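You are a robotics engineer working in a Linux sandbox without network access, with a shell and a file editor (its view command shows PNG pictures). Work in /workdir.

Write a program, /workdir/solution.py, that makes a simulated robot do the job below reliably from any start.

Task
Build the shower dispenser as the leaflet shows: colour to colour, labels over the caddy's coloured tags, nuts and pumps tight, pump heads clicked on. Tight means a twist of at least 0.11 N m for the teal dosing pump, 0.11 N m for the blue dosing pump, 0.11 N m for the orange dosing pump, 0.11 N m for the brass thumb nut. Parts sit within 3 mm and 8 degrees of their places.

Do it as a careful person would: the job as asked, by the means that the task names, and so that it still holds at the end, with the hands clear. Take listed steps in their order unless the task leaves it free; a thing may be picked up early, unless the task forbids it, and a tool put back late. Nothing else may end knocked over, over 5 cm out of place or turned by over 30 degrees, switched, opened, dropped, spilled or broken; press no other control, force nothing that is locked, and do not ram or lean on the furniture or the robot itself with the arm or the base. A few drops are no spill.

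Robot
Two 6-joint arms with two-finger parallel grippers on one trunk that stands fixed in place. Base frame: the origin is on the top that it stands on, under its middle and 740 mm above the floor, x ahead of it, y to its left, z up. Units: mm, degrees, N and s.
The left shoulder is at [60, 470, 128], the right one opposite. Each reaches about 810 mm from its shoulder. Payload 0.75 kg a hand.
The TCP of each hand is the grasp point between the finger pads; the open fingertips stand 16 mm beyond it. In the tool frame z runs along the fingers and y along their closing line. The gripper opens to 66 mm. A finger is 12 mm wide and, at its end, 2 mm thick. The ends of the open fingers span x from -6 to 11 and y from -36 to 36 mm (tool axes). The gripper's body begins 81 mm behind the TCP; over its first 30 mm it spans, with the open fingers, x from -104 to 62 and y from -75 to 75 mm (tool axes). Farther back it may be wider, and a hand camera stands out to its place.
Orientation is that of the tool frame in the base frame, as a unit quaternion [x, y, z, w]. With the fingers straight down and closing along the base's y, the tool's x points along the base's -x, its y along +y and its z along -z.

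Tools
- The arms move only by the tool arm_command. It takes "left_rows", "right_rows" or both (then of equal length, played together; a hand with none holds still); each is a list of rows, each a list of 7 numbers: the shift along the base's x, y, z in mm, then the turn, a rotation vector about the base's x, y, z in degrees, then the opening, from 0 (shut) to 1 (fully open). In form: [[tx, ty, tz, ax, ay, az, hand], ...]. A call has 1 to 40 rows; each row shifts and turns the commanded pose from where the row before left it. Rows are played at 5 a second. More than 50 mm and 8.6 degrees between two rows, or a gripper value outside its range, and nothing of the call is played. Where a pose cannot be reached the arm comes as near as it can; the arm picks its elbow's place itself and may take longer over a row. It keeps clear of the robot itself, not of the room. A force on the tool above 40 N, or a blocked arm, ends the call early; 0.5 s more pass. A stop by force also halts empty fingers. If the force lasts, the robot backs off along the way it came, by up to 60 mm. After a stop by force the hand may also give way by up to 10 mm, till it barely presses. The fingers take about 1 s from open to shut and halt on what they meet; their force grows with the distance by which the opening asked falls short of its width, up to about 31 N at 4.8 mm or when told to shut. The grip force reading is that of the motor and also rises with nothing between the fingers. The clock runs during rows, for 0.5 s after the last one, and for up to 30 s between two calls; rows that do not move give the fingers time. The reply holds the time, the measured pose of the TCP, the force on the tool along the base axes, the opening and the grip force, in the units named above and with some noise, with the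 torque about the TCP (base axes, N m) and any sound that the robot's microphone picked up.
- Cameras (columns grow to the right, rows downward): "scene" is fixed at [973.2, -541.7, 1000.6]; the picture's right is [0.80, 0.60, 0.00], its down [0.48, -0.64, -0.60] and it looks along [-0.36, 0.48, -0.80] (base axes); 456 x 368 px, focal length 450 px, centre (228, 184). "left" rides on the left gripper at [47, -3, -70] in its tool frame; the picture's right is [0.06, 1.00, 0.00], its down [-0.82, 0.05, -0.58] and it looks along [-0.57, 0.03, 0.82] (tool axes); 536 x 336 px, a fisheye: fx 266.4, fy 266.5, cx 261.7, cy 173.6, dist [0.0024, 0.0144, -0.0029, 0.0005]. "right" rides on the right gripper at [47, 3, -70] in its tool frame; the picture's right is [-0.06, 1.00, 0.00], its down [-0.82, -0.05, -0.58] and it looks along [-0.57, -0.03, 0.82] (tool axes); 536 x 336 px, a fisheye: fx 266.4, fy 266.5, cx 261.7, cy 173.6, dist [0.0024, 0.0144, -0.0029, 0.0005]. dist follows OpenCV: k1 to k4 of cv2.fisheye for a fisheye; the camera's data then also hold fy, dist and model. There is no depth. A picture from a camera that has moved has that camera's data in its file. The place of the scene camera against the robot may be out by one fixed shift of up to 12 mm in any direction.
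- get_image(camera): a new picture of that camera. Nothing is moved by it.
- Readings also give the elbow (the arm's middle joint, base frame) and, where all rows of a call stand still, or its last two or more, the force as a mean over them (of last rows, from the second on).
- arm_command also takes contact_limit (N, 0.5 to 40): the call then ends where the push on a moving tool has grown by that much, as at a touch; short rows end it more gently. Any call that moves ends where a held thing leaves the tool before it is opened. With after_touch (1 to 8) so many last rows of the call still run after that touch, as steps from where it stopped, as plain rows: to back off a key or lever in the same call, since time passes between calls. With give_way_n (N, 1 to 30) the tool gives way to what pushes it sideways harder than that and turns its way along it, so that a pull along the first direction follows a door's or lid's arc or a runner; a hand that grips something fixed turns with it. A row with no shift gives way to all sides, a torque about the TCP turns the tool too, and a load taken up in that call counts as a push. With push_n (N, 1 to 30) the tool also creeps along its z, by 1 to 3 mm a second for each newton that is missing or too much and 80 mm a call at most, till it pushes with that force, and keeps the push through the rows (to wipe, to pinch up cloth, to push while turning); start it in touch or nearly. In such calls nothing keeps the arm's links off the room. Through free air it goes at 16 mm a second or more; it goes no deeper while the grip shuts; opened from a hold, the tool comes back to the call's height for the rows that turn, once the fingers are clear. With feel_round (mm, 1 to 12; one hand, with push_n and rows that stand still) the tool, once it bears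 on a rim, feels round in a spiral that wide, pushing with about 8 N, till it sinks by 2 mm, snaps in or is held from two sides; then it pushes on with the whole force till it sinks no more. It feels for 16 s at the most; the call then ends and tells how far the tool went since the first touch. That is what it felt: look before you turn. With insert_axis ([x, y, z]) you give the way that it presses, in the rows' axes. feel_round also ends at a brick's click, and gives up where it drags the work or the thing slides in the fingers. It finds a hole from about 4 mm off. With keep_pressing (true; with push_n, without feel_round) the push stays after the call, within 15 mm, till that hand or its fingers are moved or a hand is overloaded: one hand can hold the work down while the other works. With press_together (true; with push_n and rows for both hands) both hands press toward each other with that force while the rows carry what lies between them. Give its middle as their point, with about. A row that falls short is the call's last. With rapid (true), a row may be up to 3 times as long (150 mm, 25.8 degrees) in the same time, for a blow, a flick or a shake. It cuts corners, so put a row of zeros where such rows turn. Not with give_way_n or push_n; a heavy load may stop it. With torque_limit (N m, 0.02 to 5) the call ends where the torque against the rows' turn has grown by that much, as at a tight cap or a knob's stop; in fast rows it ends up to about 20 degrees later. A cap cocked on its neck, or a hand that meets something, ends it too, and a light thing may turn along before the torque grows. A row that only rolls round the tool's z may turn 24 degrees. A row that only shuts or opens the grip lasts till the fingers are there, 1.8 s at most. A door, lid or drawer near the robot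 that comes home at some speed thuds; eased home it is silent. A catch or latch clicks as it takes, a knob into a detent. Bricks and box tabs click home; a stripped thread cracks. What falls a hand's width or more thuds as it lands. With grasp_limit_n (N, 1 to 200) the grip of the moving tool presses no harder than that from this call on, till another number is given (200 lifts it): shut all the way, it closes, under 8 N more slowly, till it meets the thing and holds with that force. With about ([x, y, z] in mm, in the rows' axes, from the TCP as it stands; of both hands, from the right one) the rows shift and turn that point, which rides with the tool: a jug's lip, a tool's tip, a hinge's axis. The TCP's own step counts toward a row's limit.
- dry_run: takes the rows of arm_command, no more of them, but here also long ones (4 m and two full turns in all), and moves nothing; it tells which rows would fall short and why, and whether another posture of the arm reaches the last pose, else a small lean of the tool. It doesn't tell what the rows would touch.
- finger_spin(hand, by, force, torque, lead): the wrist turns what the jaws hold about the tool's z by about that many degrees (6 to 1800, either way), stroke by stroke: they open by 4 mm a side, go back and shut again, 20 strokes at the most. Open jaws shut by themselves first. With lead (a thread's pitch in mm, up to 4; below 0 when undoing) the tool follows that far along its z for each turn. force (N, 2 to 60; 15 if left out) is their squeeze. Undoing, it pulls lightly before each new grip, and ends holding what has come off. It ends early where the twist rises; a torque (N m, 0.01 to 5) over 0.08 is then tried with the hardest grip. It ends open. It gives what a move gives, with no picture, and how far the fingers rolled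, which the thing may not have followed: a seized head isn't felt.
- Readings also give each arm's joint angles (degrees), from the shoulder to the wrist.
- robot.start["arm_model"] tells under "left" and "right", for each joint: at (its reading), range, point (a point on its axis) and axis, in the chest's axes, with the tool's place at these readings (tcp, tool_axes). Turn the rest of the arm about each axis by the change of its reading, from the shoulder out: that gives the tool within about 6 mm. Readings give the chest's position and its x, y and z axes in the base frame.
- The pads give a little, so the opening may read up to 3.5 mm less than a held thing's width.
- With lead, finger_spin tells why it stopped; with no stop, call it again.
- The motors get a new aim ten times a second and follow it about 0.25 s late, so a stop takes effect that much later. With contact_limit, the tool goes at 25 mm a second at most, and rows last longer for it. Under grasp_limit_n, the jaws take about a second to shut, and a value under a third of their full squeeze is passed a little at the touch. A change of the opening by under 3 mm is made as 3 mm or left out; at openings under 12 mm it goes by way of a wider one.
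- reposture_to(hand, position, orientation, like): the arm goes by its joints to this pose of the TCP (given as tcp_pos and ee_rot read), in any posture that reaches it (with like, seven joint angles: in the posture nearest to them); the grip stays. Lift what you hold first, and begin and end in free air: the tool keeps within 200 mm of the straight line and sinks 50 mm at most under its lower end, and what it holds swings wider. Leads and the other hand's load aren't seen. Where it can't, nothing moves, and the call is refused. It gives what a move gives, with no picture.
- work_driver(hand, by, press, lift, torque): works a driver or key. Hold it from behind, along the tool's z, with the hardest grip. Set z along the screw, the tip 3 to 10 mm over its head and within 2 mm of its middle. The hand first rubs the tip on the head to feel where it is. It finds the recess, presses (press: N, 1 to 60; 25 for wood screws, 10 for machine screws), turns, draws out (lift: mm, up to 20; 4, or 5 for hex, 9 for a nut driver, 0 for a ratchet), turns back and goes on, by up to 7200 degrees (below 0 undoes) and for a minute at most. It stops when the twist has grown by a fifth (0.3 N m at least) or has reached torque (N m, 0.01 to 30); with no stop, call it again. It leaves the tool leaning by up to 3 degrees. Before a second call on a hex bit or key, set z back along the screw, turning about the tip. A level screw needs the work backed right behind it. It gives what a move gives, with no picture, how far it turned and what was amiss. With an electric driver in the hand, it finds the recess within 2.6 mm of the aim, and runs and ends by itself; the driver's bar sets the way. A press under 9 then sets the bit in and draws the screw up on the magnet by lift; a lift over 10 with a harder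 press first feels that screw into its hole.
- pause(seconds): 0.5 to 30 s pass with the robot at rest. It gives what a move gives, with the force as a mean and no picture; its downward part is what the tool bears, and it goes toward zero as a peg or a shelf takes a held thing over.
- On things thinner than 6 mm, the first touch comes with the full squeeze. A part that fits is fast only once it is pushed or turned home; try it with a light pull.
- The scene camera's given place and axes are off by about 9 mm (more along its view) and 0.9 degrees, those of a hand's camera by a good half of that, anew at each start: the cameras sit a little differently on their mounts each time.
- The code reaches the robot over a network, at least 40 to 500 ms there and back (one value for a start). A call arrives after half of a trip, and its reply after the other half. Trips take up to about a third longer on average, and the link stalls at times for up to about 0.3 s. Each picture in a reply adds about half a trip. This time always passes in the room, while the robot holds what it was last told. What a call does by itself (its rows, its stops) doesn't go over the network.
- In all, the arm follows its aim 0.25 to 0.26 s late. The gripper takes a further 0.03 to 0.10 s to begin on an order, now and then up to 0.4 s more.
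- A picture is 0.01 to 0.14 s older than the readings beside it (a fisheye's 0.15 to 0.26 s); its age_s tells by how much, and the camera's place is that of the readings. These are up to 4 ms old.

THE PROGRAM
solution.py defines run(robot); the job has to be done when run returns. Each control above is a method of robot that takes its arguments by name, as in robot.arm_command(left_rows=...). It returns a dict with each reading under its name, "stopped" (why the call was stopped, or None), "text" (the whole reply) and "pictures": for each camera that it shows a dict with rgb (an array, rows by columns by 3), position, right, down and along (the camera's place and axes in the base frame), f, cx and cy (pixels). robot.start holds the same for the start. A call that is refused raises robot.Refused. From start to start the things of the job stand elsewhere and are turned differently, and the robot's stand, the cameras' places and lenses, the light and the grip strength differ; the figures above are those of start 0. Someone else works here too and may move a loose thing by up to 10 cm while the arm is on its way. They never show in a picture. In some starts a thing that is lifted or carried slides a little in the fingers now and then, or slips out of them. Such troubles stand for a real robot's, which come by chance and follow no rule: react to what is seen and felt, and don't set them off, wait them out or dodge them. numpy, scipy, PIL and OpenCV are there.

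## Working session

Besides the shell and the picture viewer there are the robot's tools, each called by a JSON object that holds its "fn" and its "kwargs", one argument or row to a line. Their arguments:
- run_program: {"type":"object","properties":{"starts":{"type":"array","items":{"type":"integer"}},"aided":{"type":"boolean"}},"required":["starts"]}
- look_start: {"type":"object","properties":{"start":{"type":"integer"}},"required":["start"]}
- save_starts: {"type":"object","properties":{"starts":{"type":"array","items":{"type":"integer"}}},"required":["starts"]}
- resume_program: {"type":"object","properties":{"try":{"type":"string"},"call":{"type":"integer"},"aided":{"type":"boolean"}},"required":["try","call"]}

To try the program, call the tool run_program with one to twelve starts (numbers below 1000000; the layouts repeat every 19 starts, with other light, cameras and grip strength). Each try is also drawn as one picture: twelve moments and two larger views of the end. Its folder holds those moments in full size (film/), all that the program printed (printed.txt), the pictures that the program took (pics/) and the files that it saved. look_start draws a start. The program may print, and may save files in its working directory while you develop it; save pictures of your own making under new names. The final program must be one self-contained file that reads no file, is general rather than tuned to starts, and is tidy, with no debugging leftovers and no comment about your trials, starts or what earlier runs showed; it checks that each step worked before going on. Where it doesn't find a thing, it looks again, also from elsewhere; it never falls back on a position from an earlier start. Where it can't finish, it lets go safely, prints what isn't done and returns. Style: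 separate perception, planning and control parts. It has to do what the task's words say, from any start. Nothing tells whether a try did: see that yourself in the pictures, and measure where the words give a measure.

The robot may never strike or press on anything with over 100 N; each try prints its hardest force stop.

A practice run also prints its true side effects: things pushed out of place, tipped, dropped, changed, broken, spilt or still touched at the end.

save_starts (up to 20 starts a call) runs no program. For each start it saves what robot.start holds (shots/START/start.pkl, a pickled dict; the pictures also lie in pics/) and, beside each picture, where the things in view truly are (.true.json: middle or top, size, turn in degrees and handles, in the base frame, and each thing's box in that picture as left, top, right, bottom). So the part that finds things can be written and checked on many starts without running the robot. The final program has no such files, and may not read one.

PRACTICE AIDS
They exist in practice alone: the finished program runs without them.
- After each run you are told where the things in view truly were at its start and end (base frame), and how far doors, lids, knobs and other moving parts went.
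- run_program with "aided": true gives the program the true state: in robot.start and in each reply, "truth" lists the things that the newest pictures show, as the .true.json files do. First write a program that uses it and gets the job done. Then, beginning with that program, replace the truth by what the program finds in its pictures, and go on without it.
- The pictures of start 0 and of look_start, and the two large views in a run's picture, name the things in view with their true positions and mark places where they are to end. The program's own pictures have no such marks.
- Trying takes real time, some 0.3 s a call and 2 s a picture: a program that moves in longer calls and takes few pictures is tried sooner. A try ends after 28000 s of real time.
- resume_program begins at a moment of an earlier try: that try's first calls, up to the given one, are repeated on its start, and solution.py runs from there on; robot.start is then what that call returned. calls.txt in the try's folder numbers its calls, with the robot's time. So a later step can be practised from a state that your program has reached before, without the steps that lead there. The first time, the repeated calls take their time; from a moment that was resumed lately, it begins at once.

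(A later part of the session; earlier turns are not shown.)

```bash
cd /workdir/dev; cat job.py spy.py m_a.py m_b.py devlib.py
```

```text
from control import *
# ======================================================================================
# The job
# ======================================================================================

CADDY_LOOKS = ((20, 0, 0), (30, 22, 75), (25, -22, -75), (45, 0, -150), (30, 8, 140))
AREA_LOOKS = {"left": (((640, 170), (15, 0, 100)), ((430, 190), (0, 0, 30)), ((400, 430), (5, 0, -130)),
                       ((470, 330), (20, 10, 150)), ((620, 440), (10, 0, 0)), ((580, 300), (5, -10, -60))),
              "right": (((560, -290), (15, 15, 90)), ((470, -300), (5, -20, -60)), ((510, -410), (0, 0, 0)))}
PARKED = np.array([0.0, -24.0, 98.0, 0.0, 88.0, 0.0])
SAFE_HEIGHT, UNKNOWN_HEIGHT = 330.0, 135.0


class Job:
    def __init__(self, robot):
        self.robot, self.world = robot, World()
        self.arms = [Arm(robot, side) for side in SIDES]
        self.eyes = Eyes(robot, self.world, self.arms)
        self.views = []

    def travel(self, arm, goal, table=0.0):
        """Takes an arm to these joint angles, once the other one is out of the way."""
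        if goal is None:
            raise Setback(f"the {arm.side} arm cannot reach that far")
        for other in self.arms:
            if other is not arm and np.abs(other.q - PARKED).max() > 5:
                other.follow(route(other, Room(self.world.placed(other.load), table), PARKED))
        arm.follow(route(arm, Room(self.world.placed(arm.load), table), goal))

    def look(self, arm, target, distance, posture, table=0.0):
        goal = viewpoint(arm, Room(self.world.placed(), table), np.asarray(target, float), distance, *posture)
        if goal is None:
            return []
        self.travel(arm, goal, table)
        return [self.eyes.take(arm)]

    def look_from(self, subject, target, direction, distance=200):
        stand = vantage(self.arms, self.world, subject, target, direction, distance)
        if stand is None:
            return []
        stand[0].opening = FULL_OPENING
        self.travel(*stand)
        return [self.eyes.take(stand[0])]

    def rise_and_park(self):
        """Takes both hands aside, high over everything, before anything has been seen."""
        for arm in self.arms:
            raised = arm.q.copy()
            while fk(arm.side, raised)[2, 3] < SAFE_HEIGHT:
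                raised[1] -= 1
            arm.follow([raised, PARKED])

    def survey(self):
        world, eyes = self.world, self.eyes
        self.rise_and_park()
        views = [eyes.take()]
        eyes.find([world.caddy], views, [np.array([470, 0])], 160)
        for arm in self.arms:
            for posture in CADDY_LOOKS:
                views += self.look(arm, world.caddy.heart(), 240, posture, UNKNOWN_HEIGHT)
            for place, posture in AREA_LOOKS[arm.side]:
                views += self.look(arm, (*place, 20), 300, posture, UNKNOWN_HEIGHT)
        eyes.learn_fingers(views)
        eyes.learn_arms(views)
        eyes.find([world.leaflet], views, [(190, 0)], 160)
        eyes.find([world.trays[0]], views, [(510, 320)], 130)
        eyes.find([world.trays[1]], views, [(510, -320)], 130)
        eyes.find(world.bottles, views)
        eyes.find([world.bar], views, [(510, -400)], 110)
        eyes.find(world.pumps + world.heads + world.nuts, views)
        eyes.learn_from_parts(views)
        self.views = views

    def read_labels(self):
        for bottle in self.world.bottles:
            for k in range(5):
                doubtful = self.eyes.read_label(bottle, self.views)
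                if not doubtful:
                    break
                T = doubtful[k % len(doubtful)]
                self.views += self.look_from(bottle, apply(T, LABEL), unit(-T[:3, 1] + 0.7 * Z))
            else:
                raise Setback(f"the label of the {bottle.name} cannot be made out")

    def grasp(self, part, hold):
        """Comes to a part, looks at it once more, and grips it."""
        arm, G = hold.arm, hold.grasp.G
        arm.opening = hold.opening
        self.travel(arm, arm.model.joints_for(backed(part.T @ G, STAND_OFF)))
        before = part.T  #D
        if not self.eyes.check(part, [self.eyes.take(arm)]):
            raise Setback(f"the {part.name} is not where it was")
        note("seen", step_between(before, part.T), self.eyes.proof)  #D
        arm.line(backed(part.T @ G, 30))
        arm.line(part.T @ G, touch=20)
        note("arrived", step_between(part.T @ G, arm.tool()))  #D
        arm.settle(part.T @ G, tolerance=1.0)
        arm.set_fingers(0)
        note("gripped", step_between(part.T @ G, arm.tool()), arm.width, hold.grasp.width)  #D
        if not hold.grasp.width - 5 < arm.width < hold.grasp.width + 3:
            raise Setback(f"the fingers missed the {part.name}")
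        arm.load, arm.grip = part, inv(G) @ shifted(np.eye(4), np.zeros(3))

    def pick(self, part, hold):
        self.grasp(part, hold)
        T = hold.arm.tool()
        hold.arm.line(*[shifted(T, shift) for shift in hold.way_out])
        self.watch_load(hold.arm)

    def watch_load(self, arm):
        view, before = self.eyes.take(arm), arm.grip
        seen = self.eyes.check_load(arm, view)
        note("load", seen, untwist(arm.grip @ inv(before))[3:], apply(arm.grip, arm.load.kind.heart) - apply(before, arm.load.kind.heart), self.eyes.proof, arm.width)  #D
        if not seen:
            raise Setback(f"the {arm.load.name} is not in the hand")
        return view

    def release(self, arm, width):
        part = arm.load
        part.T, arm.load = arm.tool() @ arm.grip, None
        cost, opening = access(arm, Room(self.world.placed()), arm.tool(), width)
        arm.set_fingers(opening or width + 9)
        arm.line(backed(arm.tool(), STAND_OFF))

    def move_caddy(self):
        world, caddy = self.world, self.world.caddy
        _, place, blocking = caddy_places(self.arms, world)[0]
        note("caddy to", place[:2, 3], azimuth(place[:, 0]), [t.name for t in blocking])  #D
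        _, (hold, _) = plan_transfer(world, caddy, holds(self.arms, world, caddy), [place], 0)
        self.grasp(caddy, hold)
        hold.arm.line(shifted(place @ hold.grasp.G, (0, 0, hold.arm.tool()[2, 3] - (place @ hold.grasp.G)[2, 3])), pace=8)
        self.release(hold.arm, hold.grasp.width)
        caddy.T = levelled(caddy.T)
        before = caddy.T  #D
        self.eyes.check_caddy([self.eyes.take(hold.arm)])
        note("caddy at", step_between(place, before), step_between(before, caddy.T), self.eyes.proof)  #D
        views = []
        for side, turn in ((1, 35), (-1, 35), (1, -35), (-1, -35)):
            front = side * np.sign(caddy.T[0, 1]) * rz(turn) @ caddy.T[:3, 1]
            views += self.look_from(caddy, apply(caddy.T, TAG * (1, -np.sign(front @ caddy.T[:3, 1]), 1)), unit(front + 0.8 * Z), 220)
            self.eyes.read_tags(views)
            if world.socket:
                break
        note("tags", world.socket, len(views))  #D

    def bring(self, part, seat, rise):
        """Takes a part to the height rise over its seat; returns the hold and the pose for it in the caddy's frame."""
        world = self.world
        for _ in range(3):
            choices, targets = holds(self.arms, world, part), alike(world.caddy.T @ pose(p=seat), part.kind.period)
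            cost, plan = plan_transfer(world, part, choices, targets, rise)
            staged, staging = plan_staging(self.arms, world, part, choices, targets, rise, []) if cost > 35 else (NEVER, None)
            note("plan", part.name, cost, staged)  #D
            if staged + 12 >= cost:
                break
            self.set_aside(part, *staging)
        if plan is None:
            raise Setback(f"no way to take the {part.name} to its place")
        hold, target = plan
        local = inv(world.caddy.T) @ target
        self.pick(part, hold)
        self.travel(hold.arm, hold.arm.model.joints_for(shifted(target, rise * Z) @ inv(hold.arm.grip)))
        return hold, local

    def set_aside(self, part, hold, place):
        arm = hold.arm
        self.pick(part, hold)
        self.travel(arm, arm.model.joints_for(shifted(place, SET_DOWN_RISE * Z) @ inv(arm.grip)))
        self.watch_load(arm)
        arm.line(shifted(place, -Z) @ inv(arm.grip), touch=15)
        note("set down", step_between(place, arm.tool() @ arm.grip))  #D
        self.release(arm, hold.grasp.width)
        part.T = place
        if not self.eyes.check(part, [self.eyes.take(arm)]):
            raise Setback(f"the {part.name} did not stay where it was put")
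        note("lies", step_between(place, part.T), self.eyes.proof)  #D

    def aim(self, arm, local, height, points, tip=(0, 0, 0)):
        """Looks at the load and the caddy, and brings the load to that height over its place; returns that place."""
        view = self.watch_load(arm)
        stand = lookout(arm, self.world, view, shifted(self.world.caddy.T @ local, (height + 8) * Z) @ inv(arm.grip), points)
        if stand is None:
            raise Setback("the caddy cannot be seen from anywhere near")
        note("lookout", (stand[:3, 3] - (self.world.caddy.T @ local @ inv(arm.grip))[:3, 3]))  #D
        arm.line(stand)
        before = self.world.caddy.T  #D
        if not self.eyes.check_caddy([self.watch_load(arm)]):
            raise Setback("the caddy is not where it was")
        note("caddy seen", step_between(before, self.world.caddy.T), self.eyes.proof)  #D
        target = self.world.caddy.T @ local
        arm.line(shifted(target, (height + 8) * Z) @ inv(arm.grip))
        self.hover(arm, target, height, tip)
        return target

    def hover(self, arm, target, height, tip=(0, 0, 0)):
        goal = shifted(target, height * Z) @ inv(arm.grip)
        arm.line(goal, pace=8)
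        arm.settle(goal, apply(arm.grip, tip))
        note("settled", arm.tries, step_between(shifted(target, height * Z), arm.tool() @ arm.grip))  #D

    def lower(self, arm, target, height):
        """Lets the load straight down to that height over its place; returns the height that it got to."""
        arm.shift((target[2, 3] + height - (arm.tool() @ arm.grip)[2, 3]) * Z, pace=6)
        note("lowered to", height, step_between(target, arm.tool() @ arm.grip), arm.force)  #D
        return (arm.tool() @ arm.grip)[2, 3] - target[2, 3]

    def insert(self, part, seat, rise, entry, press=4.0, tip=(0, 0, 0)):
        hold, local = self.bring(part, seat, rise)
        arm = hold.arm
        if part is self.world.bar:
            self.peek(arm)
        self.aim(arm, local, entry + 12, tip)
        for _ in range(4):
            target = self.aim(arm, local, entry + 4, tip)
            note(rel(self, part.name.replace(" bottle", " pump bottle").split()[-1]))  #D
            if self.lower(arm, target, entry - 9) < entry - 4:
                break
            note("stuck", rel(self, part.name.replace(" bottle", " pump bottle").split()[-1]))  #D
            arm.line(shifted(target, (entry + 8) * Z) @ inv(arm.grip), pace=6)
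        else:
            raise Setback(f"the {part.name} does not go in")
        self.lower(arm, target, -press)
        self.let_go(hold, seat)

    def let_go(self, hold, seat):
        arm, part = hold.arm, hold.arm.load
        self.release(arm, hold.grasp.width)
        part.seat = np.array(seat, float)
        self.world.put_caddy(self.world.caddy.T)
        view = self.eyes.take(arm)
        self.eyes.check_caddy([view])
        before = part.T  #D
        self.eyes.check(part, [view])
        note("sits", step_between(before, part.T), self.eyes.proof)  #D

    def straddle(self, arm, part, tips):
        """Looks at an upright part and puts the fingers round it from straight above, their tips that far up it."""
        before = part.T  #D
        if not self.eyes.check_fitted(part, [self.eyes.take(arm)]):
            raise Setback(f"the {part.name} is not where it was")
        T = screwing_pose(part.T[:3, 3] + (tips + 16) * Z, azimuth(-arm.tool()[:3, 0])) @ pose(p=-X)
        note("round", part.T[2, 3], step_between(before, part.T)[:3], self.eyes.proof, step_between(T, arm.tool()))  #D
        if length(step_between(arm.tool(), T)[:3]) > 5:
            arm.line(T, pace=8)
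        arm.settle(T, tolerance=1.0)

    def tighten(self, part, width, pitch, seat, turns):
        point = part.T[:3, 3] + 21 * Z
        arm = min(self.arms, key=lambda arm: screwing_cost(arm, point))
        arm.opening = width + 12
        T = screwing_pose(point, azimuth(point - SHOULDER[arm.side]))
        high = max(up for up in range(20, 56, 5) if up == 20 or reach_cost(arm, shifted(T, up * Z)) < 12)
        self.travel(arm, arm.model.joints_for(shifted(T, high * Z)))
        self.eyes.check_caddy([self.eyes.take(arm)])
        turned, stops = 0.0, 0
        while stops < 2:
            if turned > 360 * turns:
                raise Setback(f"the {part.name} does not get tight")
            arm.roll(-SIGN[arm.side] * arm.q[5] - (150 if stops == 0 else 60))
            self.straddle(arm, part, 5.5)
            arm.set_fingers(0)
            start, T = arm.q[5], arm.tool()
            stopped = arm.roll(300 if stops == 0 else 40, 12 if stops == 0 else 5, torque_limit=0.13)
            gone = abs(arm.q[5] - start)
            note("stroke", gone, stopped, arm.twist, arm.width, step_between(T, arm.tool())[:3], rel(self, part.name.split()[-1].replace("pump", "dosing")))  #D
            turned, stops = turned + gone, (stops + 1 if stopped else 0)
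            part.T = shifted(part.T, -min(pitch * gone / 360, part.T[2, 3] - seat) * Z)
            arm.set_fingers(width + 12)
        arm.roll(-SIGN[arm.side] * arm.q[5])
        arm.shift(high * Z)
        part.seat[2] = seat
from job import *
import pickle, traceback, os
np.set_printoptions(precision=1,suppress=True,linewidth=220)
SPY=[]
def note(*a):
    def f(x):
        if isinstance(x,(float,np.floating)): return f'{x:.2f}'
        if isinstance(x,np.ndarray): return '['+' '.join(f'{v:.1f}' for v in x.ravel())+']'
        if isinstance(x,tuple): return '('+' '.join(f(v) for v in x)+')'
        return str(x)
    print(f'#{SPY[0].n() if SPY else 0}',*map(f,a),flush=True)
import builtins; builtins.note=note
class Spy:
    """Records every call for offline replay."""
    def __init__(s, robot, base=0): s.robot=robot; s.start=robot.start; s.Refused=robot.Refused; s.calls=[('start',{},robot.start)]; s.base=base; SPY[:]=[s]
    def n(s): return s.base+len(s.calls)-1
    def __getattr__(s, name):
        if name.startswith('__'): raise AttributeError(name)
        def call(**kw):
            r=getattr(s.robot,name)(**kw); s.calls.append((name,kw,r))
            return r
        return call
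    def save(s): pickle.dump(s.calls,open('calls.pkl','wb'))
    def truth(s,word):
        for _,_,r in s.calls[::-1]:
            T=[t for t in r.get('truth') or [] if word in t['name']]
            if T: return [(t['name'].split()[0],t['centre'],t['yaw'],t['tilt']) for t in T]
def everything(w): return [w.caddy,w.leaflet]+w.trays+w.parts
def state(j):
    w=j.world
    return dict(things=[{k:v for k,v in t.__dict__.items() if k not in ('kind','shape','seen')} for t in everything(w)],socket=w.socket,scene=j.eyes.scene.errors,
        arms=[dict(mount=a.model.given_mount,errors=a.model.errors,slack=a.slack,opening=a.opening,grip=a.grip,load=a.load and a.load.name,q=a.q,width=a.width) for a in j.arms])
def checkpoint(j,tag):
    pickle.dump(state(j),open(f'ck_{j.robot.n()}.pkl','wb')); note('CHECKPOINT',tag,'t',j.robot.calls[-1][2].get('time'))
def restore(robot,S):
    j=Job.__new__(Job); j.robot=robot; j.world=w=World(); j.views=[]; j.arms=[]
    for t,d in zip(everything(w),S['things']): t.__dict__.update(d)
    w.socket=S['socket']
    for side,d in zip(SIDES,S['arms']):
        a=Arm.__new__(Arm); a.robot=robot; a.side=side; a.model=ArmModel(side,d['mount']); a.model.errors=d['errors']
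        a.slack,a.opening,a.grip,a.q,a.width=d['slack'],d['opening'],d['grip'],d['q'],d['width']; a.load=([t for t in everything(w) if t.name==d['load']]+[None])[0]; j.arms.append(a)
    j.eyes=Eyes(robot,w,j.arms); j.eyes.scene.errors=S['scene']
    return j
def begin(robot,ck=None):
    if ck is None: return Job(Spy(robot))
    return restore(Spy(robot,ck[1]),pickle.load(open(f'/workdir/runs/{ck[0]}/ck_{ck[1]}.pkl','rb')))

def rel(j,word,fresh=True):
    """truth of things in the true caddy frame"""
    if fresh: j.robot.get_image(camera='scene')
    c=j.robot.truth('caddy')[0]; C=pose(rz(c[2]),(c[1][0],c[1][1],0))
    if C[:3,0]@j.world.caddy.T[:3,0]<0: C=C@pose(rz(180))
    return ' | '.join(f"{n} {apply(inv(C),p).round(1)} yaw {wrap(y-azimuth(C[:,0])):.1f} tilt {t}" for n,p,y,t in j.robot.truth(word) or [] if length(apply(inv(C),p)[:2]/(140,45))<1)+f' || caddy {np.round(c[1][:2],1)} {c[2]}'
builtins.rel=rel
from spy import *
def run(robot):
    j=begin(robot); w=j.world
    try:
        j.survey(); note([(t.name,round(t.proof,2)) for t in everything(w) if t.proof<.4]); j.read_labels(); checkpoint(j,'surveyed')
        j.move_caddy(); checkpoint(j,'caddy')
        for b in w.bottles:
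            j.insert(b,(w.socket[b.paint],0,8),40,19.3); note(j.robot.truth(b.name),j.robot.truth('caddy')); checkpoint(j,b.name)
        j.insert(w.bar,(0,0,110),35,20); note(j.robot.truth('bar'),j.robot.truth('caddy')); checkpoint(j,'bar')
    except Exception: traceback.print_exc(file=__import__('sys').stdout)
    finally: j.robot.save()
from spy import *
def run(robot):
    j=begin(robot,('021_start15',546)); w=j.world; j.robot.base=555; arm=j.arms[0]; arm.read(robot.start)
    R=lambda:j.robot.calls[-1][2]
    try:
        p=w.heads[2]; x=w.socket[p.paint]
        arm.play([np.r_[0,0,6,0,0,0],np.zeros(6)])
        j.let_go(Hold(arm,Grasp(None,23),0,0),(x,0,153)); note(rel(j,'head')); checkpoint(j,'head on')
        top=p.T[:3,3]+18*Z; arm.opening=6
        T=screwing_pose(top+16*Z,azimuth(top-SHOULDER[arm.side]))@pose(p=-3.5*X)
        arm.line(shifted(T,14*Z)); arm.line(shifted(T,5*Z)); arm.settle(shifted(T,5*Z)); note(arm.q)
        for k in range(16):
            s=arm.play([np.r_[0,0,-4,0,0,0],np.zeros(6),np.zeros(6)]); note(s,step_between(T,arm.tool()),R().get('left_mean force'),[l for l in R()['text'].split('\n') if l[:4] not in('left','righ','ches','time','trut')],rel(j,'head')[7:45],rel(j,'dosing',False)[7:26])
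            if arm.force[2]>33 or s: break
        arm.play([np.r_[0,0,4*k+10,0,0,0],np.zeros(6)]); note(rel(j,'head'))
    except Exception: traceback.print_exc(file=__import__('sys').stdout)
    finally: j.robot.save()
from job import *
from crop import load, crop, tile
from PIL import Image, ImageDraw
import pickle, time, glob
np.set_printoptions(precision=2,suppress=True,linewidth=200)
def overlay(view,items,box=None,sc=3,gamma=.8):
    """items: (shape, world pose)"""
    box=box or (0,0,view.width,view.height); items=[(s,inv(view.camera)@T) for s,T in items]
    im=crop(view.rgb*(0.6+0.4*view.usable[...,None]),box,sc,False,gamma); d=ImageDraw.Draw(im)
    for k,(sh,T) in enumerate(items):
        idx,pix,nor=visible_edges(view,sh,T,[o for j,o in enumerate(items) if j!=k])
        if not len(idx): continue
        off,bel=edge_offsets(view,pix,nor,sh.paints[idx],.8)
        for p,o in zip((pix-box[:2]+.5)*sc,bel): d.rectangle([p[0]-.5,p[1]-.5,p[0]+.5,p[1]+.5],fill='magenta' if o>.4 else 'red')
    return im
def around(view,sh,T,m=10):
    p=view.pixels_of(apply(T,sh.points)); lo=np.clip(p.min(0)-m,0,[view.width-20,view.height-20]); hi=np.maximum(np.minimum(p.max(0)+m,[view.width,view.height]),lo+20)
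    return (int(lo[0]),int(lo[1]),int(hi[0]),int(hi[1]))
def zoom(v,sh,T,w=330,h=260,extra=(),m=10):
    b=around(v,sh,T,m); return overlay(v,[(sh,T),*extra],b,min(w/(b[2]-b[0]),h/(b[3]-b[1]),6))
from truthlib import start_truth
class Stub: pass
def rundir(tag): return sorted(glob.glob(f'/workdir/runs/{tag}'))[0]
def load_views(d,upto=None):
    C=pickle.load(open(d+'/calls.pkl','rb')); r=Stub(); r.start=C[0][2]; j=Job(r); V=[]
    for name,kw,rep in C[1:upto]:
        if name=='get_image':
            V.append(j.eyes.view(rep['pictures'][kw['camera']],dict(zip(SIDES,j.arms)).get(kw['camera']))); V[-1].truth=rep.get('truth')
        elif 'left_tcp_pos' in rep:
            for a in j.arms: a.read(rep)
    return j,V
NAMES={'caddy':'dispenser caddy','leaflet':'dispenser leaflet','parts tray':'pump parts tray','bottle tray':'pump bottle tray','locking bar':'locking bar','first nut':'brass thumb nut','second nut':'brass thumb nut'}
for c in COLOURS: NAMES.update({c+' bottle':c+' pump bottle',c+' pump':c+' dosing pump',c+' pump head':c+' pump head'})
def centre(th):
    k=th.kind; return apply(th.T,{PUMP:(0,0,-23.8),HEAD:(0,-10.3,9),BOTTLE:(0,0,61),BAR:(0,0,3),NUT:(0,0,8),CADDY:(0,0,64),LEAFLET:(0,0,133),PARTS_TRAY:(0,0,49),BOTTLE_TRAY:(0,0,8)}[k])
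def error(th,truth):
    c=[t for t in truth if t['name']==NAMES[th.name]]
    if th.T is None or not c: return None
    t=min(c,key=lambda t:length(centre(th)-t['centre'])); per={PUMP:0,NUT:0,BOTTLE:90,BAR:180,BOTTLE_TRAY:180,CADDY:180}.get(th.kind,360)
    return np.r_[centre(th)-t['centre'],wrap(azimuth(th.T[:,0])-t['yaw'],per) if per else 0]
import spy
def replay(d,ck):
    """job restored at checkpoint ck=(run,n); returns j, {call number: view} for the run d that was resumed there"""
    C=pickle.load(open(f'/workdir/runs/{d}/calls.pkl','rb')); r=Stub(); r.start=C[0][2]
    j=spy.restore(r,pickle.load(open(f'/workdir/runs/{ck[0]}/ck_{ck[1]}.pkl','rb'))); V={}
    base=int(open(f'/workdir/runs/{d}/calls.txt').read().split('\n')[-2].split()[0])-len(C)+1
    for n,(name,kw,rep) in enumerate(C):
        if n and name=='get_image':
            arm=dict(zip(SIDES,j.arms)).get(kw['camera']); v=V[n+base]=j.eyes.view(rep['pictures'][kw['camera']],arm); v.truth=rep.get('truth'); v.arm=arm; v.q=arm and arm.q.copy()
        elif 'left_tcp_pos' in rep:
            for a in j.arms: a.read(rep)
    return j,V
def raw(v,sc=1,box=None): return crop(v.rgb,box or (0,0,v.width,v.height),sc,False,.8)
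```

View /workdir/start0/pics/000_scene.png

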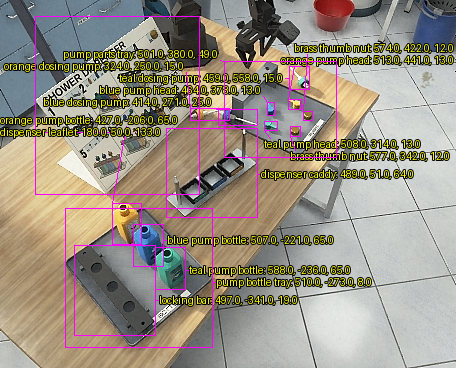

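```bash
cd /workdir; ls runs; ls runs/022_start15; cat runs/010_start15/printed.txt | cut -c1-200; tail -30 runs/012_start15/printed.txt | cut -c1-220; cat dev/tg1.py dev/tg3.py dev/cache1.py dev/tw1.py dev/tp2.py dev/fake.py dev/truthlib.py
```

```text
002_start4
003_start0
004_start0
005_start8
006_start8
008_start0
008_start1
008_start10
008_start11
008_start2
008_start3
008_start4
008_start5
008_start6
008_start7
008_start8
008_start9
009_start12
009_start13
009_start14
009_start15
009_start16
009_start17
009_start18
010_start15
011_start15
012_start15
013_start15
014_start15
015_start15
016_start15
017_start15
018_start15
019_start15
020_start15
021_start15
022_start15
calls.pkl
calls.txt
ck_560.pkl
film
film.png
pics
printed.txt
solution.py
#45 []
#47 CHECKPOINT surveyed t None
#47 caddy to [354.0 32.0] 98.00 []
#50 seen [-0.4 1.8 0.7 -0.0 0.3 -0.0] 0.56
#52 arrived [-0.1 -1.3 2.2 -0.0 0.1 -0.4]
#55 gripped [-0.4 -0.5 -2.4 0.0 -0.4 -0.2] 54.80 55.20
#59 caddy at [17.0 8.5 0.0 0.0 0.0 2.1] [-3.2 -3.0 1.0 -0.0 0.2 0.9] 0.54
#61 tags {'teal': -66.7, 'blue': 0.0, 'orange': 66.7} 1
#61 CHECKPOINT caddy t None
#61 plan teal bottle 2.03 inf
#64 seen [-0.9 0.4 -0.1 -0.2 0.2 -0.4] 0.51
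#66 arrived [0.6 -1.1 -1.0 -0.1 -0.2 -0.1]
#70 gripped [-0.2 -1.2 -1.9 0.4 0.3 -0.3] 22.40 24
#72 load True [-0.2 0.8 -0.2] [0.8 0.3 -2.0] (0.64 0.72) 22.40
#74 load True [0.1 0.1 0.6] [-0.1 -0.4 0.2] (0.61 0.70) 22.40
#74 caddy seen [0.1 -1.7 -0.9 -0.1 -0.3 -0.3] 0.28
#75 first shot [2.9 -0.3 1.3 0.3 -0.1 -0.4]
#80 settled [-0.8 -1.6 -0.1 -0.2 -0.1 -0.0]
#81 load True [-0.1 0.0 0.2] [0.1 0.1 -0.2] (0.61 0.68) 22.40
#81 caddy seen [-0.1 0.0 0.4 -0.0 -0.0 0.0] 0.34
#82 first shot [-1.2 -1.5 -1.8 -0.5 0.2 -0.3]
#85 settled [0.0 -0.2 -0.9 -0.1 -0.0 0.0]
#86 lowered False [0.5 0.9 0.7 0.3 -0.3 -0.1] [-1.4 0.4 8.3]
#89 sits [-0.3 0.1 0.4 -0.0 0.2 0.1] 0.50
#89 None [('dispenser', [370.0, 40.0, 64.0], 102.0, 0)]
#89 CHECKPOINT teal bottle t None
#89 plan blue bottle 3.43 inf
#91 seen [-0.1 0.0 -0.1 -0.4 0.1 -0.4] 0.47
#93 arrived [1.2 -0.6 -0.2 -0.3 0.2 0.0]
#97 gripped [-0.6 0.1 -0.2 -0.1 -0.1 0.0] 22.00 24
#99 load True [0.1 0.6 -0.2] [0.5 -0.1 0.8] (0.58 0.66) 22.00
#101 load True [-0.2 -0.2 0.0] [0.2 0.2 -1.2] (0.66 0.63) 22.00
#101 caddy seen [0.3 -0.6 -0.4 0.2 0.0 0.1] 0.53
#102 first shot [-1.3 -0.4 1.4 -0.1 0.0 0.2]
#107 settled [-1.6 -0.2 -3.4 -0.2 0.4 0.1]
#108 load True [0.1 -0.1 0.1] [-0.0 -0.1 -0.1] (0.66 0.64) 22.00
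#108 caddy seen [-0.1 -0.2 0.1 -0.1 -0.0 -0.0] 0.51
#109 first shot [1.9 1.1 1.8 0.4 -0.5 -0.3]
#114 settled [-0.5 -0.1 -0.6 -0.1 0.1 0.1]
#115 lowered False [5.1 7.3 21.2 2.4 -1.3 -0.1] [3.9 4.6 9.7]
#118 sits [0.0 0.0 0.0 0.0 0.0 0.0] 0.00
#118 None [('dispenser', [370.0, 40.0, 64.0], 102.0, 0)]
#118 CHECKPOINT blue bottle t None
#118 plan orange bottle 8.96 inf
#120 seen [-0.5 -0.3 0.2 0.0 0.2 1.3] 0.54
#122 arrived [0.5 0.8 -0.6 -0.3 0.3 0.2]
#123 gripped [0.5 0.8 -0.7 -0.3 0.3 0.2] 22.80 24
#125 load True [-0.2 0.4 0.4] [0.0 -0.0 -0.4] (0.59 0.80) 22.80
#127 load True [-0.2 -0.2 -0.1] [-0.2 0.2 0.1] (0.60 0.76) 22.80
Traceback (most recent call last):
  File "solution.py", line 1966, in run
    j.insert(b,(w.socket[b.paint],0,8),40,19.3); note(j.robot.truth(b.name),j.robot.truth('caddy')); checkpoint(j,b.name)
    ~~~~~~~~^^^^^^^^^^^^^^^^^^^^^^^^^^^^^^^^^^^
  File "solution.py", line 1899, in insert
    self.aim(arm, local, entry + 10)
    ~~~~~~~~^^^^^^^^^^^^^^^^^^^^^^^^
  File "solution.py", line 1886, in aim
    raise Setback("the caddy is not where it was")
<run_path>.Setback: the caddy is not where it was
#137 gripped [-0.2 0.6 -1.5 0.2 0.2 0.3] 22.80 24
#139 load True [-0.6 -0.3 -0.1] [0.2 0.5 -1.3] (0.58 0.71) 22.80
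#141 load True [-0.0 -0.1 -0.1] [-0.3 0.1 0.1] (0.60 0.78) 22.80
#141 caddy seen [-0.1 -0.7 -0.3 0.3 0.1 0.1] 0.26
#144 settled 2 [-0.4 -0.6 0.9 -0.0 0.0 0.1]
#145 load True [-0.1 0.0 0.1] [0.0 -0.0 0.1] (0.59 0.79) 22.80
#145 caddy seen [-0.3 0.2 0.3 -0.1 -0.0 -0.0] 0.33
#146 settled 0 [0.6 -0.1 0.4 0.2 -0.0 0.0]
#147 teal [-66.3   0.8  70. ] yaw 0.0 tilt 0 | blue [-1.2 -0.8 70. ] yaw -1.0 tilt 0 | orange [64.1 -1.4 93. ] yaw 0.0 tilt 0 || caddy [370.  40.] 102.0
#148 lowered to 10.30 [0.6 -0.2 9.2 0.0 0.1 -0.2] [6.3 11.0 2.5]
#149 lowered to -4.00 [0.6 1.3 0.8 0.5 -0.1 -0.2] [5.2 9.8 3.2]
#152 sits [-0.3 0.3 0.6 0.2 0.2 0.2] 0.49
#153 teal [-66.3   0.8  70. ] yaw 0.0 tilt 0 | blue [-1.2 -0.8 70. ] yaw -1.0 tilt 0 | orange [65.3 -0.6 70. ] yaw 0.0 tilt 0 || caddy [370.  40.] 102.0
#153 CHECKPOINT orange bottle t None
#153 plan locking bar 11.33 inf
#155 seen [0.6 1.2 1.0 0.9 0.6 -0.1] 0.46
#157 arrived [0.9 -0.2 0.8 0.4 -0.4 -0.0]
#158 gripped [0.6 -0.2 0.7 0.4 -0.4 0.1] 43.20 44
#160 load True [-0.7 0.2 -0.3] [0.5 -0.1 1.1] (0.59 0.90) 43.20
#162 load True [0.9 0.5 0.4] [-0.9 0.1 2.7] (0.70 0.83) 43.20
Traceback (most recent call last):
  File "solution.py", line 1994, in run
    j.insert(w.bar,(0,0,110),35,20); note(rel(j,'bar')); checkpoint(j,'bar')
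    ~~~~~~~~^^^^^^^^^^^^^^^^^^^^^^^
  File "solution.py", line 1909, in insert
    self.aim(arm, local, entry + 12, tip)
    ~~~~~~~~^^^^^^^^^^^^^^^^^^^^^^^^^^^^^
  File "solution.py", line 1890, in aim
    raise Setback("the caddy is not where it was")
<run_path>.Setback: the caddy is not where it was
from tw1 import *
def desc(c,t,t0):
    if t is None: return f'NONE'
    t=t[0]
    G=t.grasp.G; lean=angle_between(G[:3,2],-Z)*np.sign(G[2,0]+1e-9)
    return f'{t.arm.side[0]}{c:.0f}/{lean:.0f}'+('*' if len(t.way_out)>1 else '')+(f'w{t.grasp.width:.0f}' if t.grasp.width<20 else '')+('n' if t.opening-t.grasp.width<10 else '')+(f'({time.time()-t0:.0f}s)' if time.time()-t0>5 else '')
for i in map(int,sys.argv[1:]):
    j,V=world(i); w=j.world; arms=j.arms; t0=time.time()
    if w.caddy.T[1,0]<0: w.caddy.T=w.caddy.T@pose(rz(180))
    P=caddy_places(arms,w); c,T,bl=P[0]; out=f'{i} {c:.0f} {T[:2,3]} {azimuth(T[:,0]):.0f} {[b.name for b in bl]} {time.time()-t0:.0f}s'; t0=time.time()
    out+=' C:'+desc(*plan_transfer(w,w.caddy,holds(arms,w,w.caddy),[T],0),t0); w.put_caddy(T)
    seats=[(b,(x,0,8),40) for b,x in zip(w.bottles,SOCKETS)]+[(w.bar,(0,0,110),35)]+[(n,(x,0,124),30) for n,x in zip(w.nuts,STUDS)]+[(b,(x,0,124),100) for b,x in zip(w.pumps,SOCKETS)]+[(b,(x,0,146),35) for b,x in zip(w.heads,SOCKETS)]
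    for p,seat,rise in seats:
        t0=time.time(); H=holds(arms,w,p); A=alike(T@pose(p=seat),p.kind.period); c,t=plan_transfer(w,p,H,A,rise); out+=' '+desc(c,t,t0)
        if c>30:
            c,t=plan_staging(arms,w,p,H,A,rise,[]); out+='>'+desc(c,t,t0)+(str(t[1][:2,3].round().astype(int).tolist()).replace(' ','') if t else f'[{len(H)}]')
        if p in (w.bottles[2],w.bar,w.nuts[1],w.pumps[2]): out+=' |'
        p.seat=np.array(seat)-(8*Z if p.kind in (NUT,PUMP) else 0); w.put_caddy(T)
    print(out,flush=True)
from tw1 import *
def top(w,box=(200,0,760,600),sc=.42,mark=()):
    im=Image.new('RGB',(int((box[3]-box[1])*sc),int((box[2]-box[0])*sc)),'white'); d=ImageDraw.Draw(im)
    f=lambda P:[((box[3]-p[1])*sc,(box[2]-p[0])*sc) for p in P]
    for t in w.things():
        for o in t.shape.outlines:
            P=apply(t.T,o); H=cv2.convexHull(P[:,:2].astype(np.float32))[:,0]
            d.polygon(f(H),outline='red' if t in mark else 'green' if t.kind is PUMP else 'black' if P[:,2].max()>30 else 'gray')
    return im
if __name__=='__main__':
  ims=[]
  for i in range(19):
    j,V=world(i); w=j.world; arm=j.arms[0]; bad=[]
    for p in w.pumps:
        n=collections.Counter(); wp=Room(w.placed()); ar=Room(w.placed(p))
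        for c,g in grasps(p.kind,p.T,w.floor(p.heart())):
            T=p.T@g.G
            n['ik' if reach_cost(arm,T)==NEVER else 'back' if reach_cost(arm,backed(T,55))==NEVER else 'hit' if access(arm,wp,T,g.width)[0]==NEVER else 'out' if way_out(arm,ar,T,g,p.shape)[0]==NEVER else 'ok']+=1
        if n['ok']==0: bad.append(p); print(i,p.paint,p.heart().round(),dict(n))
    im=top(w,mark=bad); ImageDraw.Draw(im).text((2,2),str(i),fill='blue'); ims.append(im)
  tile(ims,5)
from devlib import *
import sys, os
os.makedirs('/tmp/c',exist_ok=True)
def calibrated(i):
    f=f'/tmp/c/{i}.pkl'
    j,V=load_views(rundir(f'00[89]_start{i}')); w,e=j.world,j.eyes
    if os.path.exists(f):
        er,T=pickle.load(open(f,'rb'))
        for m,x in zip([a.model for a in e.arms]+[e.scene],er): m.errors=x
        w.caddy.T=T
        for v in V: e.place(v)
    else:
        e.find([w.caddy],V[:1],[np.array([470,0])],160); e.learn_fingers(V); e.learn_arms(V)
        pickle.dump(([m.errors for m in [a.model for a in e.arms]+[e.scene]],w.caddy.T),open(f,'wb'))
    return j,V
def gauge(j,TR):
    t=[t for t in TR if t['name']=='dispenser caddy'][0]; T=j.world.caddy.T
    return pose(rz(t['yaw']+wrap(azimuth(T[:,0])-t['yaw'],180)),T[:3,3])@inv(pose(rz(t['yaw']),t['centre'][:2]+[0]))
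if __name__=='__main__':
    for i in map(int,sys.argv[1:]): calibrated(i)
from cache1 import *
def world(i):
    j,V=calibrated(i); w,e=j.world,j.eyes; f=f'/tmp/c/w{i}.pkl'; A=[w.caddy,w.leaflet]+w.trays+w.parts
    if os.path.exists(f):
        for t,T in zip(A,pickle.load(open(f,'rb'))): t.T=T
    else:
        e.find([w.leaflet],V,[(190,0)],160); e.find([w.trays[0]],V,[(510,320)],130); e.find([w.trays[1]],V,[(510,-320)],130)
        e.find(w.bottles,V); e.find([w.bar],V,[(510,-400)],110); e.find(w.pumps+w.heads+w.nuts,V)
        print(i,[len(e.read_label(b,V)) for b in w.bottles],[round(wrap(azimuth(b.T[:,0])-[t for t in start_truth(i) if t['name']==NAMES[b.name]][0]['yaw'])) for b in w.bottles]); e.read_tags(V); print('  ',w.socket)
        pickle.dump([t.T for t in A],open(f,'wb'))
    return j,V
if __name__=='__main__':
    for i in map(int,sys.argv[1:]): world(i)
from cache1 import *
for i in map(int,sys.argv[1:]):
    j,V=calibrated(i); w,e=j.world,j.eyes; TR=start_truth(i); G=gauge(j,TR); t0=time.time()
    TR=[dict(t,centre=apply(G,t['centre']),yaw=t['yaw']+azimuth(G[:,0])) for t in TR]
    e.find([w.leaflet],V,[(190,0)],160); e.find([w.trays[0]],V,[(510,320)],130); e.find([w.trays[1]],V,[(510,-320)],130)
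    e.find(w.bottles,V); e.find([w.bar],V,[(510,-400)],110); t1=time.time(); e.find(w.pumps+w.heads+w.nuts,V)
    out=''
    for th in [w.leaflet]+w.trays+w.parts:
        er=error(th,TR); bad=er is None or length(er[:3])>(5 if th.kind.grips else 12) or abs(er[3])>6
        out+=f" {'!!'+th.name+str(None if er is None else er.round()) if bad else ''}{th.proof*100:.0f}"
    print(i,out,round(t1-t0),round(time.time()-t1),flush=True)
from devlib import *
from truthlib import start_truth
class Fake:
    """kinematic stand-in"""
    class Refused(Exception): pass
    def __init__(s,i):
        s.start=pickle.load(open(f'/workdir/shots/{i}/start.pkl','rb')); s.r=dict(s.start); s.rows=0
        s.T={h:pose(Rotation.from_quat(s.r[h+'_ee_rot']).as_matrix(),s.r[h+'_tcp_pos']) for h in SIDES}
    def arm_command(s,**kw):
        for h in SIDES:
            for row in kw.get(h+'_rows',[]): s.T[h]=stepped(s.T[h],np.array(row[:6])); s.rows+=1
            q=ik(h,s.T[h]); s.r[h+'_tcp_pos']=s.T[h][:3,3]; s.r[h+'_ee_rot']=Rotation.from_matrix(s.T[h][:3,:3]).as_quat(); s.r[h+'_joint angles']=np.insert(q,2,0)
        s.r['stopped']=None; return s.r
    def get_image(s,camera): return s.start
if __name__=='__main__':
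  for i in (0,1,12):
    r=Fake(i); j=Job(r); w=j.world; tr={t['name']:t for t in start_truth(i)}
    def find(th,*a): t=tr['dispenser '+th.name]; th.T=pose(rz(t['yaw']),t['centre'][:2]+[0])
    j.eyes.find=find; j.eyes.take=lambda arm=None:(arm and print(arm.side,arm.tool()[:3,3].round(),arm.q.round(),r.rows) if i==1 else 0)
    t0=time.time(); print(len(j.survey_pictures()),r.rows,time.time()-t0)
import json, pickle
def start_truth(i):
    D={}
    for c in ('scene','left','right'):
        for x in json.load(open(f'/workdir/shots/{i}/pics/000_{c}.true.json'))['things']:
            D[(x['name'],tuple(x['centre']))]=x
    t=list(D.values()); names={x['name']:x for x in t}
    import numpy as np
    if 'pump parts tray' not in names:
        n=[x for x in t if 'nut' in x['name']]; c=np.mean([x['centre'] for x in n],0); y=np.radians(n[0]['yaw'])
        t.append(dict(name='pump parts tray',centre=[c[0]-75*np.sin(y),c[1]+75*np.cos(y),49],size=[240,270,97],yaw=n[0]['yaw'],tilt=0))
    if 'pump bottle tray' not in names:
        b=names['locking bar']; y=np.radians(b['yaw']-90)
        t.append(dict(name='pump bottle tray',centre=[b['centre'][0]+70*np.cos(y),b['centre'][1]+70*np.sin(y),8],size=[240,280,16],yaw=b['yaw']-90,tilt=0))
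    return t
```

```bash
cd /workdir; cut -c1-230 runs/021_start15/printed.txt | tail -32; echo; cut -c1-230 runs/022_start15/printed.txt; echo; cut -c1-200 runs/019_start15/printed.txt | tail -28; cut -c1-200 runs/020_start15/printed.txt | head -24
```

```text
#529 plan orange pump head 3.71 inf
#531 seen [-1.0 -0.8 -0.2 0.0 -0.0 0.3] 0.66
#533 arrived [0.2 1.1 0.1 0.0 0.1 -0.0]
#536 gripped [-0.3 -0.4 -1.8 -0.5 -0.0 -0.0] 21.60 23
#538 load True [0.8 0.0 0.1] [1.2 -0.0 -3.3] (0.64 0.85) 21.60
#539 left [0.0 -0.0 -1.0] 23 [52.4 24.3 63.2 -4.5 93.8 87.2]
#539 CHECKPOINT head over t 1057.60
#540 load True [-0.1 1.8 0.3] [0.5 0.1 -0.8] (0.63 0.80) 21.60
#540 lookout [20.0 0.0 22.0]
#542 load True [-0.3 0.3 -0.4] [0.0 -0.1 -0.1] (0.68 0.79) 21.60
#542 caddy seen [0.6 0.8 -0.1 0.1 0.1 -0.4] 0.47
#545 settled 1 [-0.4 0.6 0.3 0.1 0.1 0.1]
#546 orange [ 67.2 -10.5 167. ] yaw -1.0 tilt 2 || caddy [366.  40.] 98.0 orange [65.8  0.9 93. ] yaw -35.0 tilt 0 || caddy [366.  40.] 98.0
#546 CHECKPOINT hover t None
#548 [-0.2 0.1 11.6 -0.0 -0.2 0.1] [5.12, -6.31, 1.81] [] ['truth', 'pictures'] orange [ 67.1 -11.4 165. ] yaw -1.0 tilt 2 || caddy [366.  40.] 98.0 orange [65.8  0.9 93. ] yaw 
#550 [-0.5 -0.3 11.0 -0.3 -0.4 0.2] [5.0, -6.4, 2.84] [] ['truth', 'pictures'] orange [ 66.2 -10.3 164. ] yaw -1.0 tilt 2 || caddy [366.  40.] 98.0 orange [65.8  0.9 93. ] yaw 
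#552 [-0.7 -0.6 10.8 -0.5 -0.5 0.2] [4.61, -5.89, 4.38] [] ['truth', 'pictures'] orange [ 66.2 -10.3 164. ] yaw -1.0 tilt 2 || caddy [366.  40.] 98.0 orange [65.8  0.9 93. ] yaw 
#554 [-0.7 -1.0 10.2 -0.8 -0.7 0.2] [4.1, -5.34, 6.32] [] ['truth', 'pictures'] orange [ 66.2 -10.3 164. ] yaw -1.0 tilt 2 || caddy [366.  40.] 98.0 orange [65.8  0.9 93. ] yaw 
#556 [-0.6 -1.1 9.1 -1.0 -0.9 0.2] [3.4, -4.44, 7.47] [] ['truth', 'pictures'] orange [ 66.2 -10.3 162. ] yaw -1.0 tilt 2 || caddy [366.  40.] 98.0 orange [65.6 -0.1 93. ] yaw 
#558 [-0.7 -1.0 8.8 -1.4 -1.2 0.4] [3.84, -4.34, 9.25] [] ['truth', 'pictures'] orange [ 66.2 -10.3 162. ] yaw -1.0 tilt 2 || caddy [366.  40.] 98.0 orange [65.6 -0.1 93. ] yaw 
#560 [-0.8 -1.0 8.6 -1.6 -1.3 0.4] [3.06, -3.91, 10.85] [] ['truth', 'pictures'] orange [ 66.2 -10.3 162. ] yaw -1.0 tilt 3 || caddy [366.  40.] 98.0 orange [65.6 -0.1 93. ] yaw 
#562 [-0.8 -1.7 8.1 -1.8 -1.4 0.4] [1.97, -2.73, 12.55] [] ['truth', 'pictures'] orange [ 65.2 -10.2 161. ] yaw -1.0 tilt 3 || caddy [366.  40.] 98.0 orange [65.6 -0.1 93. ] yaw 
#564 [-0.8 -1.7 7.8 -2.1 -1.6 0.5] [1.73, -1.96, 13.98] [] ['truth', 'pictures'] orange [ 65.2 -10.2 161. ] yaw 0.0 tilt 3 || caddy [366.  40.] 98.0 orange [65.6 -0.1 93. ] yaw 
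#566 [-0.7 -1.7 7.6 -2.3 -1.8 0.5] [1.52, -1.69, 15.4] [] ['truth', 'pictures'] orange [ 65.2 -10.2 161. ] yaw 0.0 tilt 3 || caddy [366.  40.] 98.0 orange [65.6 -0.1 93. ] yaw 
#568 [-0.4 -1.9 7.4 -2.6 -2.0 0.6] [1.4, -0.63, 17.37] [] ['truth', 'pictures'] orange [ 65.2 -10.2 161. ] yaw 0.0 tilt 3 || caddy [366.  40.] 98.0 orange [65.6 -0.1 93. ] yaw 
#570 [0.0 -2.6 7.3 -2.7 -2.2 0.6] [0.31, -0.82, 18.24] [] ['truth', 'pictures'] orange [ 65.2 -10.2 161. ] yaw -1.0 tilt 4 || caddy [366.  40.] 98.0 orange [65.6 -0.1 93. ] yaw 

#559 sits [-0.4 -0.2 0.0 0.1 -0.2 -0.5] 0.50
#560 orange [ 66.2 -10.3 162. ] yaw -1.0 tilt 2 || caddy [366.  40.] 98.0
#560 CHECKPOINT head on t None
#562 [52.3 24.8 62.5 -4.2 93.3 -2.5]
#564 None [0.9 -0.5 3.4 -0.3 0.0 -0.3] [0.58, -1.53, 2.58] [] [ 66.2 -10.3 162. ] yaw -1.0 tilt 2 || [65.8  0.9 93. ] ya
#566 None [1.3 -0.7 1.0 -0.4 -0.1 -0.2] [1.6, -2.53, 6.59] [] [ 65.2 -10.2 162. ] yaw -1.0 tilt 1 || [65.6 -0.1 93. ] ya
#568 None [1.5 -0.9 0.8 -0.8 -0.4 -0.3] [2.17, -3.38, 11.81] [] [ 65.1 -11.2 162. ] yaw -1.0 tilt 1 || [65.6 -0.1 93. ] ya
#570 None [1.1 -0.7 0.2 -1.1 -0.5 -0.1] [1.36, -2.5, 13.5] [] [ 65.2 -10.2 161. ] yaw -1.0 tilt 1 || [65.6 -0.1 93. ] ya
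#572 None [1.2 -0.7 -0.0 -1.4 -0.6 -0.1] [1.22, -2.28, 15.63] [] [ 65.2 -10.2 161. ] yaw -1.0 tilt 1 || [65.6 -0.1 93. ] ya
#574 None [1.4 -0.4 -0.4 -1.9 -1.0 -0.2] [-0.07, -0.98, 18.33] [] [ 65.1 -11.2 160. ] yaw -1.0 tilt 2 || [65.6 -0.1 93. ] ya
#576 None [1.2 -0.6 -1.2 -2.0 -1.0 -0.1] [-0.43, -0.19, 21.24] [] [ 65.1 -11.2 160. ] yaw -1.0 tilt 2 || [65.6 -0.1 93. ] ya
#578 None [1.4 -0.8 -4.6 -2.0 -1.2 -0.2] [-0.51, -0.09, 21.49] ['heard: snap'] [ 64.1 -11.  156. ] yaw -1.0 tilt 1 || [65.6 -0.1 93. ] ya
#580 None [1.5 -0.7 -4.6 -2.4 -1.5 -0.1] [-0.58, -0.11, 25.42] [] [ 64.1 -11.  156. ] yaw 0.0 tilt 1 ||  [65.6 -0.1 93. ] ya
#582 None [1.6 -0.6 -4.5 -2.8 -1.8 -0.1] [-0.79, 0.39, 29.59] [] [ 64.1 -11.  156. ] yaw 0.0 tilt 1 ||  [65.5 -1.1 93. ] ya
#584 None [1.9 -0.6 -4.5 -2.8 -1.9 0.1] [-1.23, 0.72, 32.96] [] [ 63.9 -12.  156. ] yaw 0.0 tilt 1 ||  [65.5 -1.1 93. ] ya
#586 None [2.3 -0.6 -4.4 -3.3 -2.3 0.2] [-1.31, 0.83, 37.2] [] [ 63.9 -12.  156. ] yaw 0.0 tilt 1 ||  [65.5 -1.1 93. ] ya
#588 orange [ 66.2 -10.3 156. ] yaw 0.0 tilt 0 || caddy [366.  40.] 98.0

#457 plan orange pump 19.02 inf
#459 seen [0.2 1.3 -0.2 2.1 0.3 -0.1] 0.60
#461 arrived [1.4 -0.2 0.3 0.2 -0.1 -0.1]
#463 gripped [-0.5 0.6 -1.6 0.6 0.4 -0.1] 30.00 32.40
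#465 load True [-0.8 0.5 0.7] [-2.0 0.2 -0.2] (0.64 0.79) 30.00
#466 left [-0.8 0.0 -0.6] 32.40 [36.0 5.5 95.3 45.0 61.6 98.8]
#466 CHECKPOINT pump over t 935.30
#467 load True [0.7 0.8 -1.7] [0.6 0.3 0.7] (0.58 0.63) 30.00
#467 lookout [0.0 -20.0 110.0]
#469 load True [0.8 0.0 -0.4] [0.2 -0.1 -0.3] (0.60 0.62) 30.00
#469 caddy seen [-0.2 2.5 -0.3 -0.0 0.0 -0.1] 0.55
#472 settled 1 [0.5 -0.3 -2.0 0.3 0.0 -0.3]
#473 orange [ 67.4  -2.6 198. ] yaw -37.0 tilt 1 || caddy [365.  40.] 99.0
#474 lowered to 80 [0.6 -0.5 77.1 0.3 0.5 0.0] [1.7 -0.5 2.1]
#475 orange [ 66.4  -2.4 175. ] yaw -37.0 tilt 1 || caddy [365.  40.] 99.0
#476 lowered to 36 [-0.0 -0.3 35.5 0.2 0.7 -0.0] [0.5 -1.2 2.4]
#477 orange [ 66.4  -2.4 134. ] yaw -37.0 tilt 1 || caddy [365.  40.] 99.0
#478 lowered to 20 [1.0 -0.1 20.6 0.3 0.8 0.1] [1.0 -0.1 2.3]
#479 orange [ 67.4  -2.6 119. ] yaw -37.0 tilt 1 || caddy [365.  40.] 99.0
#480 lowered to 10 [0.6 0.4 9.6 0.3 0.8 0.2] [0.1 -1.0 2.2]
#481 orange [ 67.4  -2.6 108. ] yaw -37.0 tilt 1 || caddy [365.  40.] 99.0
#482 lowered to 4 [0.6 -1.5 9.7 -0.5 0.7 0.5] [0.5 0.0 7.9]
#483 orange [ 65.5  -2.3 108. ] yaw -36.0 tilt 0 || caddy [365.  40.] 99.0
#484 lowered to -2 [1.6 -3.8 8.0 -1.7 0.4 0.7] [-3.4 3.3 17.3]
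#485 orange [ 64.5  -2.1 107. ] yaw -39.0 tilt 3 || caddy [365.  40.] 99.0
#488 sits [0.0 0.0 0.0 0.0 0.0 0.0] 0.00
#489 orange [ 67.2   2.5 106. ] yaw -40.0 tilt 13 || caddy [365.  40.] 99.0
#489 CHECKPOINT pump on t None
#467 load True [0.5 0.7 -1.3] [0.3 0.3 0.9] (0.57 0.56) 30.00
#467 lookout [0.0 -20.0 110.0]
#469 load True [-0.0 -0.3 1.0] [0.8 -0.4 -1.7] (0.60 0.68) 30.00
#469 caddy seen [-0.2 2.6 -0.7 -0.0 0.0 -0.1] 0.55
#471 settled 0 [-0.1 0.3 -1.5 -0.2 0.2 -0.0]
#472 lowered to 60 [-0.1 0.3 58.2 0.0 0.7 0.3] [1.1 -1.2 2.2]
#474 settled 1 [0.5 0.1 -1.6 0.1 0.3 0.1]
#475 load True [-0.1 -0.0 -0.7] [0.6 0.1 -1.2] (0.64 0.70) 30.00
#475 caddy [0.2 1.1 0.6 0.0 0.0 0.1] 0.43
#478 settled 2 [-0.7 -0.1 0.2 -0.3 0.1 -0.2]
#479 orange [ 66.6  -1.4 111. ] yaw -36.0 tilt 0 || caddy [365.  40.] 99.0
#480 lowered to 4 [-0.8 -0.0 3.3 -0.4 -0.0 0.1] [1.2 -0.5 3.1]
#481 orange [66.6 -1.4 99. ] yaw -35.0 tilt 0 || caddy [365.  40.] 99.0
#482 lowered to -3 [-0.3 -1.9 3.1 -1.3 0.2 0.4] [0.2 0.7 7.4]
#483 orange [65.6 -1.3 99. ] yaw -35.0 tilt 0 || caddy [365.  40.] 99.0
#486 sits [-0.1 0.2 0.2 -0.2 -0.0 -0.0] 0.57
#487 orange [65.6 -1.3 99. ] yaw -35.0 tilt 0 || caddy [365.  40.] 99.0
#487 CHECKPOINT pump on t None
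#491 round 124.76 [-0.1 -0.4 0.5] 0.62 [0.5 -1.3 53.1 -0.9 -0.8 0.0]
#501 stroke 299.46 None 0.10 30.40 [1.0 -0.9 -2.0] orange [65.6 -0.1 97. ] yaw 27.0 tilt 0 || caddy [366.  40.] 98.0
#504 round 121.24 [0.6 1.0 -1.0] 0.63 [0.8 -2.2 4.3 0.4 -0.2 -0.0]
#509 stroke 299.85 None 0.07 30.40 [-1.1 0.3 -2.0] orange [66.7  0.7 95. ] yaw 88.0 tilt 1 || caddy [366.  40.] 98.0
#512 round 118.37 [-0.0 -0.1 -0.4] 0.64 [-0.6 1.0 -0.1 -0.6 0.6 -0.0]
#517 stroke 123.16 stopped in row 12 (left hand): the torque grew by the amount asked; the commanded pose is now the measured one -0.25 30.00 [0.4 0.7 -1.0] orange [67.7  0.6 94. ] yaw -31.0 tilt 1 ||
```

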